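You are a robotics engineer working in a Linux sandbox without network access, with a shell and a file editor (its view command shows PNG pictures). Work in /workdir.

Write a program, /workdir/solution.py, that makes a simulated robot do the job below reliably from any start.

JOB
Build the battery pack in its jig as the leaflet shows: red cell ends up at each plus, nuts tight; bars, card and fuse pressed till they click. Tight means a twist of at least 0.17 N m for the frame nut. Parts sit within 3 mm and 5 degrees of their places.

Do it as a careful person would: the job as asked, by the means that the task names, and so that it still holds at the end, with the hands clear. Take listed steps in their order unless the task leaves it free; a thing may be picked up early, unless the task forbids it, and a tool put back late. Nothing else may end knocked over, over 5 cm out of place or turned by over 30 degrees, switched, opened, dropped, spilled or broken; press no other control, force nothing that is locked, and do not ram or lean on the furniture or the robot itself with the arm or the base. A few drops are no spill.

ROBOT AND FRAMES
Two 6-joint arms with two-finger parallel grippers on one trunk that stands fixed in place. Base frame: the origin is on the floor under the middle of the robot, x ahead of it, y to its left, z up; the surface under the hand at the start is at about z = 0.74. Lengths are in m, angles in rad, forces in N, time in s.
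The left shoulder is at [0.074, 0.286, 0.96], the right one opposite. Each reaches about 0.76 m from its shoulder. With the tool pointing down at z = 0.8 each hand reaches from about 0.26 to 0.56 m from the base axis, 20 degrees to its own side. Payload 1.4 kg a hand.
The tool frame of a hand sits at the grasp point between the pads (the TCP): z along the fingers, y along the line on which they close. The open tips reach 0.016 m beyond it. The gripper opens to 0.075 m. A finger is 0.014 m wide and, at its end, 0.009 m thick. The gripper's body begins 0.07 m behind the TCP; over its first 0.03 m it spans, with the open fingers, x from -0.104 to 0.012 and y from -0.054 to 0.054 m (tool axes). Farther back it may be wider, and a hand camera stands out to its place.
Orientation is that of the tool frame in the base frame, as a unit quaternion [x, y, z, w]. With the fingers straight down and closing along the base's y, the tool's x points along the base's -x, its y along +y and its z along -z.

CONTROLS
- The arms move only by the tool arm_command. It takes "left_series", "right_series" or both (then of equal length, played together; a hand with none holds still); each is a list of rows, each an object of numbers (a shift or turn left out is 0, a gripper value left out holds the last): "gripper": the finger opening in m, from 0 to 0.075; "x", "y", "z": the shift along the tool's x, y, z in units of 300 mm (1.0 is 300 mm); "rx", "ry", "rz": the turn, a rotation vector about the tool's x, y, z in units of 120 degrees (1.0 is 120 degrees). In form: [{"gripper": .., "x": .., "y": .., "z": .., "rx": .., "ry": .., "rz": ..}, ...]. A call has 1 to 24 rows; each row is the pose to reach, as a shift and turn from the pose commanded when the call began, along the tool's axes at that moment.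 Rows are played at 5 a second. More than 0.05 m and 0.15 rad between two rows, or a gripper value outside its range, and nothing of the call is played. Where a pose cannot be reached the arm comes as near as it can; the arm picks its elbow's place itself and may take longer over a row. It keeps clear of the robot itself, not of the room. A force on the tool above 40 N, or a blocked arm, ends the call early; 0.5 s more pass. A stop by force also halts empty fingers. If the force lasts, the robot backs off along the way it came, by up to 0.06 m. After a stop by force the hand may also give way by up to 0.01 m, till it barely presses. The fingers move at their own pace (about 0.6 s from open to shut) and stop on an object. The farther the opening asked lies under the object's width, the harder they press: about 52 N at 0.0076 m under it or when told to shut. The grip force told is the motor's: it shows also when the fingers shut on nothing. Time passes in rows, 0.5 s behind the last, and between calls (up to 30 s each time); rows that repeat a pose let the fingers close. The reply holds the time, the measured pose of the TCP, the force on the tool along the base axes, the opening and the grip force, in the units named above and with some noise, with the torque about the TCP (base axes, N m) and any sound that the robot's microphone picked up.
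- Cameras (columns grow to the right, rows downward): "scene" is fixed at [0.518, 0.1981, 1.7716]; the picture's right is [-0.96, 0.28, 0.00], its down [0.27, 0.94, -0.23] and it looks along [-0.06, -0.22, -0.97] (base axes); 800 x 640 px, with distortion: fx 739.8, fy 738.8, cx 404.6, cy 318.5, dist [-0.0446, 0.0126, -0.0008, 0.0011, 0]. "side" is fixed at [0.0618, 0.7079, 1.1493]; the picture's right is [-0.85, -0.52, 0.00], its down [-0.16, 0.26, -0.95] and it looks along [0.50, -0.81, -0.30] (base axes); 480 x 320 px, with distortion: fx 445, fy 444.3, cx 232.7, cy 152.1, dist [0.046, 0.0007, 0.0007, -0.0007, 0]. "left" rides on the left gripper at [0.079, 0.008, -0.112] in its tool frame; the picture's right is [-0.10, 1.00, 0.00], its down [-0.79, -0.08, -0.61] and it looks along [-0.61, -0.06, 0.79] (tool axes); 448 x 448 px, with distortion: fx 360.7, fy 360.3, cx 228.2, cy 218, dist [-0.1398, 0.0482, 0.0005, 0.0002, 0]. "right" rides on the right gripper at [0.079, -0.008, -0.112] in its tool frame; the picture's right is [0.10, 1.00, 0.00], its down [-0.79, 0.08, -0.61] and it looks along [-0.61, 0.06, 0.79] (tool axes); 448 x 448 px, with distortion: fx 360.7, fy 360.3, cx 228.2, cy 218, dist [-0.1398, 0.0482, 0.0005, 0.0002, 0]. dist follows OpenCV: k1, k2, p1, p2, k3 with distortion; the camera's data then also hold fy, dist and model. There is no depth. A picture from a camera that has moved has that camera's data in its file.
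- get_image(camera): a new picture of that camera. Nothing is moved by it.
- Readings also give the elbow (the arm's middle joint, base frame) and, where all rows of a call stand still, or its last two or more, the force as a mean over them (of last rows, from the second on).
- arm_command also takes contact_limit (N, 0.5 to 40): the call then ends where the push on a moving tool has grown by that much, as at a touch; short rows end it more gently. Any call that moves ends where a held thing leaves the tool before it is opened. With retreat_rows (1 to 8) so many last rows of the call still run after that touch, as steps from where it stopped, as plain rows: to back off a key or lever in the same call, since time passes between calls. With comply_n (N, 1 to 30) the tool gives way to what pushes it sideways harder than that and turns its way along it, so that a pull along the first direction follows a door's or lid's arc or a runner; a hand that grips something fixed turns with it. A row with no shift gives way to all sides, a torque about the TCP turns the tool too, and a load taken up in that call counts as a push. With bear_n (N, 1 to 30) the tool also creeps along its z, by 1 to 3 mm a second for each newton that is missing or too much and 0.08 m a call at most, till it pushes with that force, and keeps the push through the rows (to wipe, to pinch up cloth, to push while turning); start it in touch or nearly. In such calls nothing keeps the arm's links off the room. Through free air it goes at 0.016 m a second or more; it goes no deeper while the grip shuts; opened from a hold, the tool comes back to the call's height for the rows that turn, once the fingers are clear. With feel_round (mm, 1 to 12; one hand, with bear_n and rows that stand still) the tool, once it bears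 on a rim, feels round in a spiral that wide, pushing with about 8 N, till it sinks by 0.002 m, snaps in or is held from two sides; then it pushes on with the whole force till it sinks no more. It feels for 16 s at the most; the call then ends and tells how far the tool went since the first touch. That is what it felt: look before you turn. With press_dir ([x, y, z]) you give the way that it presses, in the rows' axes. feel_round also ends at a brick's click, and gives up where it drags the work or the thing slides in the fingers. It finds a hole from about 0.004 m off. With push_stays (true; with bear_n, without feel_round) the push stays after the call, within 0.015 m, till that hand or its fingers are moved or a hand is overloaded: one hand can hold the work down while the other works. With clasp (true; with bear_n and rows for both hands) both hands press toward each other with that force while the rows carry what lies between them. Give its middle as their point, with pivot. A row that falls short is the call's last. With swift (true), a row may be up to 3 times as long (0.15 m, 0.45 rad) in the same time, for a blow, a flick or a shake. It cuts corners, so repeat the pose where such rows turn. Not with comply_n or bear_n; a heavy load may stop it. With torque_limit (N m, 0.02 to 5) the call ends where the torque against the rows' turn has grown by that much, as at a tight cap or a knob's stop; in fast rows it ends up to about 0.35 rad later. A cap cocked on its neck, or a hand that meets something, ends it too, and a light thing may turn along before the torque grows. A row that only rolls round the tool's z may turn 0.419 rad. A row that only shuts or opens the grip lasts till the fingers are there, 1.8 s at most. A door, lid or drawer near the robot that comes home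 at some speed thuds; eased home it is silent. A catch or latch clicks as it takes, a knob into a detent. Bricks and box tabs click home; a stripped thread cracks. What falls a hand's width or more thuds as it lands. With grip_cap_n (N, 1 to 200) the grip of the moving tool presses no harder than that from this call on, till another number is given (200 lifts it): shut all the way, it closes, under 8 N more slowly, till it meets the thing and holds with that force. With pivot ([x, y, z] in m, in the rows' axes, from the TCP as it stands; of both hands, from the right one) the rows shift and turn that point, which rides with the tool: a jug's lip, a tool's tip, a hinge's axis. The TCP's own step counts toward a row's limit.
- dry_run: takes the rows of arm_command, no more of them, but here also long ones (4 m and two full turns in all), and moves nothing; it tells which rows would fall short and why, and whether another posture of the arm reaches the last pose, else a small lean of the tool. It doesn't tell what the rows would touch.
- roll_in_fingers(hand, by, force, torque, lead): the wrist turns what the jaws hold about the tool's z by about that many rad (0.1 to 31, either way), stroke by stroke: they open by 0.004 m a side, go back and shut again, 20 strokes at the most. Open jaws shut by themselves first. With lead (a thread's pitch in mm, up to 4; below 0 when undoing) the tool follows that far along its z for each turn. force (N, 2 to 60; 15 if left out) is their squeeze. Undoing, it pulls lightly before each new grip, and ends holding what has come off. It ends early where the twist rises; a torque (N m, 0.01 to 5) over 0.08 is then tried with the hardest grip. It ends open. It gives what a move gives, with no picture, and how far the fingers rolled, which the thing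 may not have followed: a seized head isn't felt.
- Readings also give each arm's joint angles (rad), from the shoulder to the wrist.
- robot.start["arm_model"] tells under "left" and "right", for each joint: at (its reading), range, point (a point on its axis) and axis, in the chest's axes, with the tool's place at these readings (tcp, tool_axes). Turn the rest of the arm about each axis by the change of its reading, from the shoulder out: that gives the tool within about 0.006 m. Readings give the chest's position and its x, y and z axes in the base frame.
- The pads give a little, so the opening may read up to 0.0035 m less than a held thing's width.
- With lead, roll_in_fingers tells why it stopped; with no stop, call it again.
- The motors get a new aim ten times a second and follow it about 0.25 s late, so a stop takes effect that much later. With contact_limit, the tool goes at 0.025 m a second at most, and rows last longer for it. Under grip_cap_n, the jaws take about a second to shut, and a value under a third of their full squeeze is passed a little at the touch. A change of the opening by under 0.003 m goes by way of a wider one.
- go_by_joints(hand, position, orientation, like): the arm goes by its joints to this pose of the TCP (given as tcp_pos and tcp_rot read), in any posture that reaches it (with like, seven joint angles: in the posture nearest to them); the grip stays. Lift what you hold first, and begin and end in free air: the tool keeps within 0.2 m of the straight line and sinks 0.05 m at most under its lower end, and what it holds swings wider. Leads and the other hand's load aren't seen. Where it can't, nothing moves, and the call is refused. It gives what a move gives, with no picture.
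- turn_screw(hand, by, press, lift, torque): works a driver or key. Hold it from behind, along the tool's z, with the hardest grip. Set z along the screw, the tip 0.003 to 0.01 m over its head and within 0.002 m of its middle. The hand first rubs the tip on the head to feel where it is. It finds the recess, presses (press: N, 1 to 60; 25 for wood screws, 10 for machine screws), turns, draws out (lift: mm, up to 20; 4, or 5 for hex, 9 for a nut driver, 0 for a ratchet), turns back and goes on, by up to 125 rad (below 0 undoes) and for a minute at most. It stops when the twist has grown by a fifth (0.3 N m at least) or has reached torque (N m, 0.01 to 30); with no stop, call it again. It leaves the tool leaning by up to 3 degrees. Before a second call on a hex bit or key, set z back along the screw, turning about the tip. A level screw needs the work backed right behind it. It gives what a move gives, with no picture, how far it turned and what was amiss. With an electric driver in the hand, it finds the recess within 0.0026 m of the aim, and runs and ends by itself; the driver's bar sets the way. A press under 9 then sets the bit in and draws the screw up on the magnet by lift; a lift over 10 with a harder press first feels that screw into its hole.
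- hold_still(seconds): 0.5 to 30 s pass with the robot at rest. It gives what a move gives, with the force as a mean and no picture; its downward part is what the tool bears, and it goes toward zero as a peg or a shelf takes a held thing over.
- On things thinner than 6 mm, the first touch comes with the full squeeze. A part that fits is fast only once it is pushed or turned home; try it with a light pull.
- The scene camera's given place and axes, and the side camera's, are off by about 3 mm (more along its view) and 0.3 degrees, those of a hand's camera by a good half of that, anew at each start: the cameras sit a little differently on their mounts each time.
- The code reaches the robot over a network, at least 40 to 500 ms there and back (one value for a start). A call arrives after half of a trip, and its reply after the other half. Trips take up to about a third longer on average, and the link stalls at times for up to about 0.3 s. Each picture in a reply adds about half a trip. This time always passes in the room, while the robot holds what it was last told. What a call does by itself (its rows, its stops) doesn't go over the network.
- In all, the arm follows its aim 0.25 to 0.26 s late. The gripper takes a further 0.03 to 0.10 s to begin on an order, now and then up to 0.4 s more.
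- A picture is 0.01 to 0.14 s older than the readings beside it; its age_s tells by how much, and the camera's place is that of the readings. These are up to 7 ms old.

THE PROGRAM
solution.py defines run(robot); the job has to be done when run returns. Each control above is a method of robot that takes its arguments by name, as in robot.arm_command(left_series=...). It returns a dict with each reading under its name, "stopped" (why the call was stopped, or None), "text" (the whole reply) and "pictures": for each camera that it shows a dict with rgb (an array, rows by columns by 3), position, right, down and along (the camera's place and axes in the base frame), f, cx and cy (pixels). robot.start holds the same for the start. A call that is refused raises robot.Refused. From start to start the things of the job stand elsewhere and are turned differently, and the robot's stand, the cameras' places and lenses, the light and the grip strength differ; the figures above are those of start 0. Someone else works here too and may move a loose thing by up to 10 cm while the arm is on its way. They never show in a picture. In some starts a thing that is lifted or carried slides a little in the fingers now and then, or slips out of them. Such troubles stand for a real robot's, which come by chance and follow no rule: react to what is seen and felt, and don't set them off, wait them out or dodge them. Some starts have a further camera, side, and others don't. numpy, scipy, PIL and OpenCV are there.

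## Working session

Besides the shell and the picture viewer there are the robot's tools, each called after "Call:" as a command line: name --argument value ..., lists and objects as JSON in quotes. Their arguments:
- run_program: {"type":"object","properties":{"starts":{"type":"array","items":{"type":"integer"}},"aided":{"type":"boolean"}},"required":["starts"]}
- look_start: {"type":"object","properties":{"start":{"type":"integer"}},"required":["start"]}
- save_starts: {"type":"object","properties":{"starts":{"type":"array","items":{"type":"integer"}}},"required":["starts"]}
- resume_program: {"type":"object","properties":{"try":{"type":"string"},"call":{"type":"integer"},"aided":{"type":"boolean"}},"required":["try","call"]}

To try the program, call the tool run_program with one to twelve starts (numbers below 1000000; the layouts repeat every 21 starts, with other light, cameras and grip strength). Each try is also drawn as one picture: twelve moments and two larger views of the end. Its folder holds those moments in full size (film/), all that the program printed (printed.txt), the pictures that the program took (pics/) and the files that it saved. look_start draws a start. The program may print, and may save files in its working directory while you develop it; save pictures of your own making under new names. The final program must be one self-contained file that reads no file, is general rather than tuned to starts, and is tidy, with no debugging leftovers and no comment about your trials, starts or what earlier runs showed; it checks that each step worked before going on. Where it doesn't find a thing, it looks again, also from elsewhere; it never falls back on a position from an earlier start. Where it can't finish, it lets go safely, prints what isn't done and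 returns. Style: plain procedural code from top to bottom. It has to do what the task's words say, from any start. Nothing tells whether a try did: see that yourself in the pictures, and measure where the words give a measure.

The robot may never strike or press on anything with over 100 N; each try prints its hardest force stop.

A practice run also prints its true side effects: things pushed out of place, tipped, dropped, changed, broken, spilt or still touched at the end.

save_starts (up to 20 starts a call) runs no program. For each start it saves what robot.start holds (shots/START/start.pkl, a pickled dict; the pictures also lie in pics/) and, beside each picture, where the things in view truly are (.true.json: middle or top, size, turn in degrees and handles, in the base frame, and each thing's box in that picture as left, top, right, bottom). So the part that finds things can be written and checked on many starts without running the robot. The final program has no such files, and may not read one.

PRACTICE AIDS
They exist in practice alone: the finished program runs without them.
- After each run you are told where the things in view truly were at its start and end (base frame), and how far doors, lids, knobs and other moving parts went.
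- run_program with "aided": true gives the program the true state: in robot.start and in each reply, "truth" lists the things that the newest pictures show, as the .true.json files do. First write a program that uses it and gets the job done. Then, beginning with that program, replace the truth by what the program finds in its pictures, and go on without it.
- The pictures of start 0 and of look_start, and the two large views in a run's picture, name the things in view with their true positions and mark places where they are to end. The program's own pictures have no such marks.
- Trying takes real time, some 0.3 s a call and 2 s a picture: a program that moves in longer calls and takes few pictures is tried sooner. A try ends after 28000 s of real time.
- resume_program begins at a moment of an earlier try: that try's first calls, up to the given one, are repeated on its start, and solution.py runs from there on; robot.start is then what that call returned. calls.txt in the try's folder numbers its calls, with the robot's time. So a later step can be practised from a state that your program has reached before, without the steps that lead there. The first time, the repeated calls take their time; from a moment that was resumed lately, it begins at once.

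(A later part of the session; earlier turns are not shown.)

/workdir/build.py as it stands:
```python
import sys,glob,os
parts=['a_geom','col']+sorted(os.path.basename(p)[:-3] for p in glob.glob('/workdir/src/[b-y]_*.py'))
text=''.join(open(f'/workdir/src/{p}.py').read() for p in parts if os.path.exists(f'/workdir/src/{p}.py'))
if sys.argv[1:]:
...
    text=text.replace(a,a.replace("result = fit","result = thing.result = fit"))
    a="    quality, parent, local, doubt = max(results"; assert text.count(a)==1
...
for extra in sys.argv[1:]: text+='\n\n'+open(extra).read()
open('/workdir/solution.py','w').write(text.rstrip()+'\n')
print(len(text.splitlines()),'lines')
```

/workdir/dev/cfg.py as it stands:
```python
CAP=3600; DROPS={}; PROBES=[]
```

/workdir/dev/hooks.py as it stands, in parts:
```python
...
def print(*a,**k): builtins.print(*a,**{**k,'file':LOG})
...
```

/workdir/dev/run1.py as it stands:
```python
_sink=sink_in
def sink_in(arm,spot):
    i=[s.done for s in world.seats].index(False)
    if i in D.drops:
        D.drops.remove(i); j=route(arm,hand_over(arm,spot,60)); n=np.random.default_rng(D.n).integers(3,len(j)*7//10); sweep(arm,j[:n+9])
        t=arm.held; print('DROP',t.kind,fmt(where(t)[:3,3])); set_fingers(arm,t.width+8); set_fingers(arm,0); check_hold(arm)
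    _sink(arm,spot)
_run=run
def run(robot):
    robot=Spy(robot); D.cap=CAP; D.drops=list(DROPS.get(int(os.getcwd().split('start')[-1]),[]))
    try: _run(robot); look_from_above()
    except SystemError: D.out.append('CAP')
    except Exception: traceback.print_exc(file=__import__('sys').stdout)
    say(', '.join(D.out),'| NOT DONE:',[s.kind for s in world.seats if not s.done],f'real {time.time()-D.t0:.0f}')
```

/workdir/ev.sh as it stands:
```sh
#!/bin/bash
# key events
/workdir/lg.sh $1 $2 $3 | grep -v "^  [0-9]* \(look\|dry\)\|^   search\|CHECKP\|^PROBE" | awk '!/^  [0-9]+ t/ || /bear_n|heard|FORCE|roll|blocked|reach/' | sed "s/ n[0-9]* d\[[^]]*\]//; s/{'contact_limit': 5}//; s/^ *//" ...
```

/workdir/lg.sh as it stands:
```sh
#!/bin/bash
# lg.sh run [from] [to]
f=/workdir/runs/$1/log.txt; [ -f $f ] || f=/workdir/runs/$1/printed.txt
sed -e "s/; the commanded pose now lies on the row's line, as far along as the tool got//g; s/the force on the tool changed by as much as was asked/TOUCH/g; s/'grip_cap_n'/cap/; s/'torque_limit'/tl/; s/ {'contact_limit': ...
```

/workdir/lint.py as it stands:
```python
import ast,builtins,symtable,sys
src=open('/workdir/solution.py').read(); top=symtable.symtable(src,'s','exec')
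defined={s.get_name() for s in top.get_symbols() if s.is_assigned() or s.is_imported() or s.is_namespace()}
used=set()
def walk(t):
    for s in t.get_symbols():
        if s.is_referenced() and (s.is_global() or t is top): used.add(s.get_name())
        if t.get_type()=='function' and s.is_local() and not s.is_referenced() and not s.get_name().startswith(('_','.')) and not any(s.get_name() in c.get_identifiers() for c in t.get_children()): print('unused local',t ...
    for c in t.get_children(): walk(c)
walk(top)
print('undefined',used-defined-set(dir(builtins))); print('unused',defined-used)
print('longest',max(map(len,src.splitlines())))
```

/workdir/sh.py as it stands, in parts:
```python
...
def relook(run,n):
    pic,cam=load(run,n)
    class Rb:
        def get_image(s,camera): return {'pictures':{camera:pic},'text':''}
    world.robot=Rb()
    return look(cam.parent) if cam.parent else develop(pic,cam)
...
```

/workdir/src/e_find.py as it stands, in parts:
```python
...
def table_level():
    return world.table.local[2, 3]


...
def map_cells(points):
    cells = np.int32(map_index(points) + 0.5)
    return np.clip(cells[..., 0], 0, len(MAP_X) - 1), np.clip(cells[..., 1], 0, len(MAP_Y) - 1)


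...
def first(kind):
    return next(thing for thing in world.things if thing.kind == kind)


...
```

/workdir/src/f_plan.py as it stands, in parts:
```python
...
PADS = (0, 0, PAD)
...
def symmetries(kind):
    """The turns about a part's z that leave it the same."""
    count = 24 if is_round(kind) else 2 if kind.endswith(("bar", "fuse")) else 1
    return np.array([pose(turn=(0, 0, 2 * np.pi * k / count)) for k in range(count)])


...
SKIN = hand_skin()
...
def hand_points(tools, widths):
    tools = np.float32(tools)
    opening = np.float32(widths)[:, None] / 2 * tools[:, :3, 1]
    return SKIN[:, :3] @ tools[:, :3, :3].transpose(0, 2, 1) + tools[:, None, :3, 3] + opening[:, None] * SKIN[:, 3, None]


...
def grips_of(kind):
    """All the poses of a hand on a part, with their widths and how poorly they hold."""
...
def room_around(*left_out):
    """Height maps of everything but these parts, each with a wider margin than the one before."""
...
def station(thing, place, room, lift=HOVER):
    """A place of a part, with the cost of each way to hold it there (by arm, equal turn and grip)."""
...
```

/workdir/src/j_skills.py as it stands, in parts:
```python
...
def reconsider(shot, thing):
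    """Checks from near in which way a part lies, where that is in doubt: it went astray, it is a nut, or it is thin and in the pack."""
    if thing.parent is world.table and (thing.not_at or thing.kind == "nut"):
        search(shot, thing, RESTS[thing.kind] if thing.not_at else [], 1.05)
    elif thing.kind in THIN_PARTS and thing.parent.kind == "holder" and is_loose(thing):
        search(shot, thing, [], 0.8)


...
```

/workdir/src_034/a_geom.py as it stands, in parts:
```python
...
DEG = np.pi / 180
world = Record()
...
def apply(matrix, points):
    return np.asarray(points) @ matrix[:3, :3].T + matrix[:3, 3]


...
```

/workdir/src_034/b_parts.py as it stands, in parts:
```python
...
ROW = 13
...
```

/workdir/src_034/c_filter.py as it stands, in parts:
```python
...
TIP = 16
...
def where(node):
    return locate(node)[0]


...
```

```bash
cd /workdir && cat > t9.py <<'EOF'
from sh import *
pit=lambda M:round(np.arctan2(-M[2,0],-M[2,2])/DEG)
shot=relook('034_start347',700); t=first('fuse'); s=world.seats[-1]; reconsider(shot,t)
print(ROW,TIP,where(t)[:3,3],where(first('holder'))[:3,3])
t.grips,room=grips_of('fuse'),room_around(t)
st=station(t,where(t),room); print(np.isfinite(st.costs).sum((1,2)))
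inv=np.linalg.inv(where(first('holder')))
tools=(st.place@symmetries('fuse'))[:,None]@t.grips.tools
rows=[]
for k,g in zip(*np.nonzero(np.isfinite(st.costs).any(0))):
    pts=hand_points(tools[k,g][None],t.grips.widths[[g]])[0]; r,c=map_cells(pts); need=np.int32(SKIN[:,4])
    d=room[need,r,c]-(pts[:,2]-table_level()); w=d.argmax(); bad=apply(inv,pts[d>0])
    rows.append((int((d>0).sum()),pit(tools[k,g]),apply(t.grips.tools[g],PADS).round(1).tolist(),st.costs[:,k,g].round(1).tolist(),apply(inv,pts[w]).round(1).tolist(),SKIN[w].round(1).tolist()))
for r in sorted(rows)[:25]: print(r)
EOF
OMP_NUM_THREADS=1 python t9.py; sed -n 36,75p src/b_parts.py; grep -n -A12 "^FINGER_BLOCKS\|^BODY" src/*.py | head -40
```

```text
13 16 [354.47  37.35 769.7 ] [373.23 -12.93 752.02]
[0 0]
ROW = 13
POCKETS = [78.4 - 22.4 * i for i in range(8)]
POSTS = (108, -108)
RACK_HOLES = [(a * 27.8, y) for a in BOTH for y in (-75, -25, 25, 75)]
STRIPES = (((47, 88), "red"), (43, "yellow"), ((-88, -47), "blue"))
SOLIDS = {
    "jig": [box(44.7, 144.6, (0, 11), "wood"), *screws(39.5, 139.3, 11)]
    + [box(37.8, (b * 123.7, b * 131.5), (11, 18), "wood") for b in BOTH]
    + [box((a * 29.4, a * 37.8), (b * 85.5, b * 123.7), (11, 18), "wood") for a in BOTH for b in BOTH],
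    "cell rack": [box(50, 100.1, (0, 21.7), "wood"), *screws(44, 94, 21.7)]
    + [rod(x, y, 10.3, skin(21.7)) for x, y in RACK_HOLES],
    "card rack": [box(50, 40, (0, 16.9), "wood"), *screws(44, 34, 16.9), box((-26.9, -23.1), 31.8, skin(16.9))]
    + [box((27.5, 31.1), (b * 3.3, b * 12.8), skin(16.9)) for b in BOTH],
    "holder": [box(28.1, 122, (0, 17.7), "grey"), box((-21, -17.3), (-65.6, -4.3), skin(17.7))]
    + [box((-20.8, -17.6), (y - 4, y + 4), skin(17.7)) for y in (42.1, 58.1)]
    + [rod(ROW, y, 9.5, skin(17.7)) for y in POCKETS]
    + [rod(ROW, y, 6.45, (17.7, 61), "grey") for y in POSTS]
    + [rod(ROW, y, 2.9, (61, 88)) for y in POSTS],
    "frame": [box(15.15, 121.9, (0, 12.3), "grey")]
    + [rod(0, y, 4.8, skin(12.3)) for y in POCKETS] + [rod(0, y, 3.8, skin(12.3)) for y in POSTS]
    + [box((a * 10.85, a * 15.25), y, skin(12.3), colour) for a in BOTH for y, colour in STRIPES]
    + [box(skin(a * 15.15), y, (0, 12.3), colour) for a in BOTH for y, colour in STRIPES],
    "plus cell": cell((58.1, 63.1), rod(0, 0, 8, skin(64.8), "red"), rod(0, 0, 3.5, skin(64.9))),
    "minus cell": cell((1.7, 6.7), rod(0, 0, 7.55, skin(64.8), "silver")),
    "nut": [rod(0, 0, 11.75, (5.9, 15.7), "brass"), rod(0, 0, 6.8, (0, 5.9)), rod(0, 0, 3.8, skin(15.7))],
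    "blue bar": bar(2, "blue"),
    "yellow bar": bar(4, "yellow"),
    "red bar": bar(2, "red"),
    "card": [box(1, 30, (0, 39.8), "green"), box((1, 3.5), 27.5, (18.3, 38.9))]
    + [box(skin(-1), (y - 1.4, y + 1.4), (0, 9.25)) for y in 4.2 * np.arange(-6, 7) - 0.2]
    + [box((-3, -1), (y - 4, y + 4), (20.7, 30.8)) for y in (-20.1, -8, 8, 20.1)],
    "fuse": [box(4.35, 14.2, (11.2, 30.6), "orange")]
    + [box(0.5, (b * 4.7, b * 11.5), (0, 11.2), "silver") for b in BOTH],
}


def is_round(kind):
    return kind.endswith(("cell", "nut"))


src/c_filter.py:10:FINGER_BLOCKS = [((-7, 7), 9, (5, TIP)), ((-31, 7), 9, (-11, 5)), ((-49, 12), 17.5, (-32.5, -11)),
src/c_filter.py-11-                 ((-78, 12), 22, (-46.5, -32.5)), ((-104, 12), 28, (-70, -46.5))]
src/c_filter.py-12-# The hand's body, motor, boom and camera, each as eight corners.
src/c_filter.py:13:BODY = [lattice((-102, 10), (-54, 54), (-100, -68)), lattice((-84, -10), (-33, 33), (-205, -100)),
src/c_filter.py-14-        lattice((-10, 79), (-14, 14), (-129, -115)), apply(pose((79, 0, -112), (0, -0.66, 0)), lattice((-12, 12), (-21, 21), (-23, 0)))]
src/c_filter.py-15-
src/c_filter.py-16-
src/c_filter.py-17-def hand_blocks(gap):
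src/c_filter.py-18-    """The pieces of a hand as it looks, each as eight corners in the tool frame."""
src/c_filter.py-19-    blocks = []
src/c_filter.py-20-    for side in BOTH:
src/c_filter.py-21-        cuts = [lattice((x, 6.4), side * (gap / 2 + np.array([0, thick])), [z]) for x, thick, z in FINGER]
src/c_filter.py-22-        blocks += [np.vstack(pair) for pair in zip(cuts, cuts[1:])]
src/c_filter.py-23-    return blocks + [lattice((-98, 8), (-54, 54), (-100, -63))] + BODY[1:]
src/c_filter.py-24-
src/c_filter.py-25-
```

```bash
cd /workdir && echo 'CAP=3300; DROPS={}; PROBES=[]' > dev/cfg.py && rm -rf src_035 && cp -r src src_035 && python build.py dev/hooks.py dev/cfg.py dev/run1.py && python -m py_compile solution.py && python lint.py | tail -3; grep -n "^def unsettle" -A6 src/*.py
```

```text
2451 lines
undefined set()
unused {'restore', 'Image', 'checkpoint', 'PROBES', 'draw', 'STRIPES'}
longest 412
src/c_filter.py:174:def unsettle(arm, keep=0.3, size=1.7 * PLAY):
src/c_filter.py-175-    """Forgets how the play in the joints lies, all but a share; a change of the load calls for this."""
src/c_filter.py-176-    play = slice(arm.slot.stop - 6, arm.slot.stop)
src/c_filter.py-177-    world.state[play] *= keep
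src/c_filter.py-178-    world.spread[play] *= keep
src/c_filter.py-179-    world.spread[:, play] *= keep
src/c_filter.py-180-    world.spread[play, play] += (1 - keep ** 2) * size ** 2 * np.eye(6)
```

Call:
run_program --starts '[379,381,383,384,385,387,388,389,390,393,396,398]'

```text
start 379: the program ran to its end; ended at 1326 s after 764 calls; force stops 0; side effects: none; picture: runs/035_start379/film.png
truly, at the start (base frame, m): 
truly, at the end (base frame, m): lower cell frame middle [0.371, 0.021, 0.796], turned -90.0 degrees; lithium cell middle [0.384, 0.077, 0.788], turned -14.0 degrees; lithium cell middle [0.384, -0.013, 0.788], turned -30.0 degrees; lithium cell middle [0.384, 0.032, 0.788], turned -30.0 degrees; lithium cell middle [0.383, -0.057, 0.788], turned -30.0 degrees; lithium cell middle [0.384, 0.1, 0.788], turned -159.0 degrees; lithium cell middle [0.384, 0.01, 0.788], turned -74.0 degrees; lithium cell middle [0.384, 0.055, 0.788], turned -12.0 degrees; lithium cell middle [0.384, -0.035, 0.788], turned -14.0 degrees; upper cell frame middle [0.384, 0.021, 0.819], turned -90.0 degrees; frame nut middle [0.384, -0.087, 0.834], turned -17.0 degrees; frame nut middle [0.384, 0.129, 0.834], turned -48.0 degrees; red link bar middle [0.384, 0.088, 0.83], turned 90.0 degrees; yellow link bar middle [0.384, 0.021, 0.83], turned -90.0 degrees; blue link bar middle [0.384, -0.046, 0.83], turned 90.0 degrees; protection card middle [0.352, -0.014, 0.776], turned -90.0 degrees
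hold 114, plus 44, plus 35, plus 38, plus 33, minu 53, minu 73, minu 50, minu 39, fram 41, nut 239, nut 270, blue 33, yell 41, red  71, card 43, fuse 103 | NOT DONE: [] real 2526

start 381: the program ran to its end; ended at 1664 s after 829 calls; force stops 0; side effects: none; picture: runs/035_start381/film.png
truly, at the start (base frame, m): 
truly, at the end (base frame, m): lower cell frame middle [0.371, -0.079, 0.796], turned -90.0 degrees; lithium cell middle [0.384, -0.023, 0.788], turned -15.0 degrees; lithium cell middle [0.384, -0.09, 0.788], turned 42.0 degrees; lithium cell middle [0.384, -0.068, 0.788], turned -15.0 degrees; lithium cell middle [0.384, -0.158, 0.788], turned -14.0 degrees; lithium cell middle [0.384, 0.0, 0.788], turned -61.0 degrees; lithium cell middle [0.384, -0.113, 0.788], turned -52.0 degrees; lithium cell middle [0.384, -0.046, 0.788], turned -14.0 degrees; lithium cell middle [0.384, -0.135, 0.788], turned 1.0 degrees; upper cell frame middle [0.384, -0.079, 0.819], turned -90.0 degrees; frame nut middle [0.384, 0.029, 0.834], turned 127.0 degrees; frame nut middle [0.384, -0.187, 0.834], turned 99.0 degrees; red link bar middle [0.384, -0.012, 0.83], turned 90.0 degrees; yellow link bar middle [0.384, -0.079, 0.83], turned -90.0 degrees; blue link bar middle [0.384, -0.146, 0.83], turned 90.0 degrees; protection card middle [0.352, -0.114, 0.776], turned -90.0 degrees
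hold 150, plus 49, plus 82, plus 48, plus 35, minu 49, minu 47, minu 37, minu 34, fram 46, nut 248, nut 276, blue 146, yell 43, red  45, card 42 | NOT DONE: ['fuse'] real 3048

start 383: the program ran to its end; ended at 1425 s after 695 calls; force stops 0; side effects: none; picture: runs/035_start383/film.png
truly, at the start (base frame, m): 
truly, at the end (base frame, m): lower cell frame middle [0.37, -0.08, 0.796], turned -90.0 degrees; lithium cell middle [0.383, -0.024, 0.788], turned -14.0 degrees; lithium cell middle [0.383, -0.114, 0.788], turned -15.0 degrees; lithium cell middle [0.383, -0.069, 0.788], turned -14.0 degrees; lithium cell middle [0.383, -0.159, 0.788], turned -14.0 degrees; lithium cell middle [0.383, -0.002, 0.788], turned -113.0 degrees; lithium cell middle [0.384, -0.092, 0.788], turned -59.0 degrees; lithium cell middle [0.383, -0.047, 0.788], turned 1.0 degrees; lithium cell middle [0.383, -0.137, 0.788], turned 1.0 degrees; upper cell frame middle [0.383, -0.08, 0.819], turned -90.0 degrees; frame nut middle [0.382, 0.028, 0.834], turned -176.0 degrees; frame nut middle [0.384, -0.188, 0.834], turned 128.0 degrees; red link bar middle [0.383, -0.013, 0.83], turned -90.0 degrees; yellow link bar middle [0.383, -0.08, 0.83], turned -89.0 degrees; blue link bar middle [0.384, -0.148, 0.83], turned 90.0 degrees; protection card middle [0.352, -0.116, 0.776], turned -90.0 degrees
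hold 142, plus 54, plus 58, plus 39, plus 42, minu 55, minu 39, minu 42, minu 40, fram 87, nut 256, nut 275, blue 40, yell 52, red  48, card 52, fuse 93 | NOT DONE: [] real 2526

start 384: the program ran to its end; ended at 1299 s after 662 calls; force stops 0; side effects: none; picture: runs/035_start384/film.png
truly, at the start (base frame, m): 
truly, at the end (base frame, m): lower cell frame middle [0.371, -0.079, 0.796], turned -90.0 degrees; lithium cell middle [0.384, -0.023, 0.788], turned -151.0 degrees; lithium cell middle [0.384, -0.113, 0.788], turned 118.0 degrees; lithium cell middle [0.384, -0.068, 0.788], turned -14.0 degrees; lithium cell middle [0.384, -0.158, 0.788], turned -14.0 degrees; lithium cell middle [0.384, -0.001, 0.788], turned -84.0 degrees; lithium cell middle [0.384, -0.091, 0.788], turned -60.0 degrees; lithium cell middle [0.384, -0.046, 0.788], turned -15.0 degrees; lithium cell middle [0.384, -0.135, 0.788], turned 0.0 degrees; upper cell frame middle [0.384, -0.079, 0.819], turned -90.0 degrees; frame nut middle [0.384, -0.187, 0.834], turned -86.0 degrees; frame nut middle [0.384, 0.029, 0.834], turned 139.0 degrees; red link bar middle [0.384, -0.012, 0.83], turned -90.0 degrees; yellow link bar middle [0.384, -0.079, 0.83], turned -90.0 degrees; blue link bar middle [0.384, -0.147, 0.83], turned 90.0 degrees; protection card middle [0.352, -0.114, 0.776], turned -91.0 degrees
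hold 152, plus 42, plus 35, plus 36, plus 35, minu 53, minu 34, minu 35, minu 37, fram 130, nut 232, nut 247, blue 62, yell 37, red  37, card 38, fuse 51 | NOT DONE: [] real 2505

start 385: the program ran to its end; ended at 1518 s after 769 calls; force stops 0; side effects: none; picture: runs/035_start385/film.png
truly, at the start (base frame, m): 
truly, at the end (base frame, m): lower cell frame middle [0.371, -0.029, 0.796], turned -90.0 degrees; lithium cell middle [0.384, -0.041, 0.788], turned 101.0 degrees; lithium cell middle [0.384, -0.063, 0.788], turned -93.0 degrees; lithium cell middle [0.384, -0.018, 0.788], turned -15.0 degrees; lithium cell middle [0.384, -0.107, 0.788], turned -31.0 degrees; lithium cell middle [0.384, 0.049, 0.788], turned 179.0 degrees; lithium cell middle [0.384, 0.027, 0.788], turned -15.0 degrees; lithium cell middle [0.384, 0.005, 0.788], turned -15.0 degrees; lithium cell middle [0.384, -0.085, 0.788], turned 1.0 degrees; upper cell frame middle [0.384, -0.029, 0.819], turned -90.0 degrees; frame nut middle [0.384, -0.137, 0.834], turned -114.0 degrees; frame nut middle [0.384, 0.079, 0.834], turned 60.0 degrees; red link bar middle [0.384, 0.038, 0.83], turned -89.0 degrees; yellow link bar middle [0.384, -0.029, 0.83], turned -90.0 degrees; blue link bar middle [0.384, -0.097, 0.83], turned 90.0 degrees; protection card middle [0.352, -0.064, 0.776], turned -90.0 degrees
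hold 156, plus 52, plus 35, plus 38, plus 37, minu 40, minu 40, minu 40, minu 37, fram 103, nut 262, nut 303, blue 79, yell 38, red  43, card 51, fuse 159 | NOT DONE: [] real 2667

start 387: the program ran to its end; ended at 1462 s after 779 calls; force stops 0; side effects: none; picture: runs/035_start387/film.png
truly, at the start (base frame, m): 
truly, at the end (base frame, m): lower cell frame middle [0.37, 0.071, 0.796], turned -90.0 degrees; lithium cell middle [0.384, 0.127, 0.788], turned -67.0 degrees; lithium cell middle [0.383, 0.037, 0.788], turned 128.0 degrees; lithium cell middle [0.383, 0.082, 0.788], turned -30.0 degrees; lithium cell middle [0.383, -0.008, 0.788], turned -150.0 degrees; lithium cell middle [0.384, 0.15, 0.788], turned -74.0 degrees; lithium cell middle [0.383, 0.06, 0.788], turned -60.0 degrees; lithium cell middle [0.383, 0.105, 0.788], turned -30.0 degrees; lithium cell middle [0.383, 0.015, 0.788], turned -15.0 degrees; upper cell frame middle [0.383, 0.071, 0.819], turned -90.0 degrees; frame nut middle [0.384, 0.179, 0.834], turned 136.0 degrees; frame nut middle [0.383, -0.037, 0.834], turned 62.0 degrees; red link bar middle [0.384, 0.138, 0.83], turned 89.0 degrees; yellow link bar middle [0.383, 0.071, 0.83], turned 90.0 degrees; blue link bar middle [0.383, 0.004, 0.83], turned 90.0 degrees; protection card middle [0.351, 0.036, 0.776], turned -91.0 degrees
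hold 114, plus 40, plus 37, plus 45, plus 57, minu 40, minu 42, minu 42, minu 65, fram 37, nut 245, nut 248, blue 48, yell 53, red  113, card 41, fuse 187 | NOT DONE: [] real 2742

start 388: the program ran to its end; ended at 1374 s after 725 calls; force stops 0; side effects: none; picture: runs/035_start388/film.png
truly, at the start (base frame, m): 
truly, at the end (base frame, m): lower cell frame middle [0.371, -0.03, 0.796], turned -90.0 degrees; lithium cell middle [0.384, 0.025, 0.788], turned 6.0 degrees; lithium cell middle [0.384, -0.064, 0.788], turned -139.0 degrees; lithium cell middle [0.384, -0.019, 0.788], turned -14.0 degrees; lithium cell middle [0.384, -0.109, 0.788], turned -32.0 degrees; lithium cell middle [0.384, 0.048, 0.788], turned 45.0 degrees; lithium cell middle [0.384, -0.042, 0.788], turned -142.0 degrees; lithium cell middle [0.384, 0.003, 0.788], turned -15.0 degrees; lithium cell middle [0.384, -0.086, 0.788], turned -15.0 degrees; upper cell frame middle [0.384, -0.031, 0.819], turned -90.0 degrees; frame nut middle [0.384, 0.078, 0.834], turned -20.0 degrees; frame nut middle [0.384, -0.138, 0.834], turned 133.0 degrees; red link bar middle [0.384, 0.036, 0.83], turned -91.0 degrees; yellow link bar middle [0.384, -0.031, 0.83], turned -90.0 degrees; blue link bar middle [0.384, -0.098, 0.83], turned 90.0 degrees; protection card middle [0.352, -0.065, 0.776], turned -90.0 degrees
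hold 123, plus 81, plus 42, plus 37, plus 57, minu 37, minu 33, minu 33, minu 31, fram 47, nut 236, nut 252, blue 39, yell 44, red  109, card 66, fuse 101 | NOT DONE: [] real 2518

start 389: the program ran to its end; ended at 1563 s after 765 calls; force stops 0; side effects: none; picture: runs/035_start389/film.png
truly, at the start (base frame, m): 
truly, at the end (base frame, m): lower cell frame middle [0.371, -0.029, 0.796], turned -90.0 degrees; lithium cell middle [0.384, 0.05, 0.788], turned -132.0 degrees; lithium cell middle [0.384, -0.04, 0.788], turned -57.0 degrees; lithium cell middle [0.384, -0.018, 0.788], turned -15.0 degrees; lithium cell middle [0.383, -0.107, 0.788], turned -30.0 degrees; lithium cell middle [0.384, 0.027, 0.788], turned -168.0 degrees; lithium cell middle [0.384, -0.063, 0.788], turned -76.0 degrees; lithium cell middle [0.384, 0.004, 0.788], turned -12.0 degrees; lithium cell middle [0.384, -0.085, 0.788], turned -11.0 degrees; upper cell frame middle [0.384, -0.029, 0.819], turned -90.0 degrees; frame nut middle [0.384, -0.137, 0.834], turned -148.0 degrees; frame nut middle [0.384, 0.079, 0.834], turned 135.0 degrees; red link bar middle [0.384, 0.039, 0.83], turned -90.0 degrees; yellow link bar middle [0.384, -0.029, 0.83], turned -90.0 degrees; blue link bar middle [0.384, -0.096, 0.83], turned 90.0 degrees; protection card middle [0.352, -0.064, 0.776], turned -91.0 degrees
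hold 128, plus 48, plus 33, plus 36, plus 34, minu 43, minu 52, minu 34, minu 44, fram 208, nut 243, nut 247, blue 36, yell 36, red  107, card 86, fuse 141 | NOT DONE: [] real 2873

start 390: the program ran to its end; ended at 1897 s after 1010 calls; force stops 0; side effects: none; picture: runs/035_start390/film.png
truly, at the start (base frame, m): 
truly, at the end (base frame, m): lower cell frame middle [0.421, -0.129, 0.796], turned -90.0 degrees; lithium cell middle [0.435, -0.074, 0.788], turned 12.0 degrees; lithium cell middle [0.434, -0.141, 0.788], turned -104.0 degrees; lithium cell middle [0.434, -0.118, 0.788], turned -14.0 degrees; lithium cell middle [0.434, -0.208, 0.788], turned -12.0 degrees; lithium cell middle [0.434, -0.051, 0.788], turned 6.0 degrees; lithium cell middle [0.434, -0.163, 0.788], turned 29.0 degrees; lithium cell middle [0.434, -0.096, 0.788], turned 1.0 degrees; lithium cell middle [0.434, -0.186, 0.788], turned 0.0 degrees; upper cell frame middle [0.434, -0.13, 0.819], turned -90.0 degrees; frame nut middle [0.434, -0.237, 0.834], turned -42.0 degrees; frame nut middle [0.434, -0.021, 0.834], turned -178.0 degrees; red link bar middle [0.434, -0.063, 0.83], turned 90.0 degrees; yellow link bar middle [0.434, -0.13, 0.83], turned -90.0 degrees; blue link bar middle [0.434, -0.197, 0.83], turned 90.0 degrees; protection card middle [0.402, -0.164, 0.776], turned -90.0 degrees
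hold 158, plus 75, plus 95, plus 40, plus 106, minu 59, minu 47, minu 39, minu 35, fram 53, nut 387, nut 289, blue 41, yell 43, red  74, card 48, fuse 301 | NOT DONE: [] real 3258

start 393: the program ran to its end; ended at 1541 s after 672 calls; force stops 0; side effects: none; picture: runs/035_start393/film.png
truly, at the start (base frame, m): 
truly, at the end (base frame, m): lower cell frame middle [0.42, 0.021, 0.796], turned -90.0 degrees; lithium cell middle [0.433, 0.077, 0.788], turned -132.0 degrees; lithium cell middle [0.434, -0.013, 0.788], turned -30.0 degrees; lithium cell middle [0.433, 0.032, 0.788], turned -44.0 degrees; lithium cell middle [0.433, -0.058, 0.788], turned -30.0 degrees; lithium cell middle [0.433, 0.099, 0.788], turned 103.0 degrees; lithium cell middle [0.434, 0.009, 0.788], turned -75.0 degrees; lithium cell middle [0.433, 0.055, 0.788], turned -29.0 degrees; lithium cell middle [0.433, -0.035, 0.788], turned -14.0 degrees; upper cell frame middle [0.433, 0.021, 0.819], turned -90.0 degrees; frame nut middle [0.432, 0.129, 0.834], turned 123.0 degrees; frame nut middle [0.434, -0.087, 0.834], turned -72.0 degrees; red link bar middle [0.433, 0.088, 0.83], turned 90.0 degrees; yellow link bar middle [0.433, 0.021, 0.83], turned 91.0 degrees; blue link bar middle [0.434, -0.047, 0.83], turned 91.0 degrees; protection card middle [0.402, -0.014, 0.776], turned -90.0 degrees
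hold 139, plus 58, plus 47, plus 44, plus 51, minu 43, minu 65, minu 42, minu 56, fram 84, nut 279, nut 300, blue 46, yell 50, red  48, card 73, fuse 107 | NOT DONE: [] real 2701

start 396: the program ran to its end; ended at 1555 s after 907 calls; force stops 6, the hardest at 40 N; side effects: none; picture: runs/035_start396/film.png
truly, at the start (base frame, m): 
truly, at the end (base frame, m): lower cell frame middle [0.421, -0.03, 0.796], turned -90.0 degrees; lithium cell middle [0.434, 0.049, 0.788], turned -5.0 degrees; lithium cell middle [0.434, -0.064, 0.788], turned 149.0 degrees; lithium cell middle [0.434, -0.018, 0.788], turned -14.0 degrees; lithium cell middle [0.434, -0.109, 0.788], turned -15.0 degrees; lithium cell middle [0.434, 0.026, 0.788], turned 0.0 degrees; lithium cell middle [0.433, -0.041, 0.788], turned -90.0 degrees; lithium cell middle [0.434, 0.004, 0.788], turned -14.0 degrees; lithium cell middle [0.434, -0.086, 0.788], turned 0.0 degrees; upper cell frame middle [0.434, -0.03, 0.819], turned -90.0 degrees; frame nut middle [0.434, 0.078, 0.834], turned 50.0 degrees; frame nut middle [0.434, -0.138, 0.834], turned -30.0 degrees; red link bar middle [0.434, 0.037, 0.83], turned -91.0 degrees; yellow link bar middle [0.434, -0.03, 0.83], turned -90.0 degrees; blue link bar middle [0.434, -0.097, 0.83], turned 89.0 degrees; protection card middle [0.402, -0.065, 0.776], turned -91.0 degrees
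hold 124, plus 75, plus 50, plus 32, plus 34, minu 40, minu 37, minu 35, minu 34, fram 180, nut 223, nut 233, blue 33, yell 36, red  104, card 38, fuse 241 | NOT DONE: [] real 2943

start 398: the program ran to its end; ended at 1424 s after 681 calls; force stops 0; side effects: none; picture: runs/035_start398/film.png
truly, at the start (base frame, m): 
truly, at the end (base frame, m): lower cell frame middle [0.371, 0.02, 0.796], turned -90.0 degrees; lithium cell middle [0.384, 0.098, 0.788], turned -116.0 degrees; lithium cell middle [0.384, 0.009, 0.788], turned -75.0 degrees; lithium cell middle [0.384, 0.031, 0.788], turned -30.0 degrees; lithium cell middle [0.384, -0.059, 0.788], turned -30.0 degrees; lithium cell middle [0.384, 0.076, 0.788], turned -14.0 degrees; lithium cell middle [0.384, -0.014, 0.788], turned -44.0 degrees; lithium cell middle [0.384, 0.053, 0.788], turned -15.0 degrees; lithium cell middle [0.384, -0.036, 0.788], turned -14.0 degrees; upper cell frame middle [0.384, 0.02, 0.819], turned -90.0 degrees; frame nut middle [0.384, 0.128, 0.834], turned -142.0 degrees; frame nut middle [0.384, -0.088, 0.834], turned 32.0 degrees; red link bar middle [0.384, 0.087, 0.83], turned -90.0 degrees; yellow link bar middle [0.384, 0.02, 0.83], turned -90.0 degrees; blue link bar middle [0.384, -0.048, 0.83], turned 91.0 degrees; protection card middle [0.352, -0.015, 0.776], turned -90.0 degrees
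hold 139, plus 34, plus 45, plus 40, plus 39, minu 62, minu 39, minu 40, minu 43, fram 48, nut 248, nut 278, blue 108, yell 32, red  43, card 82, fuse 98 | NOT DONE: [] real 2570
```

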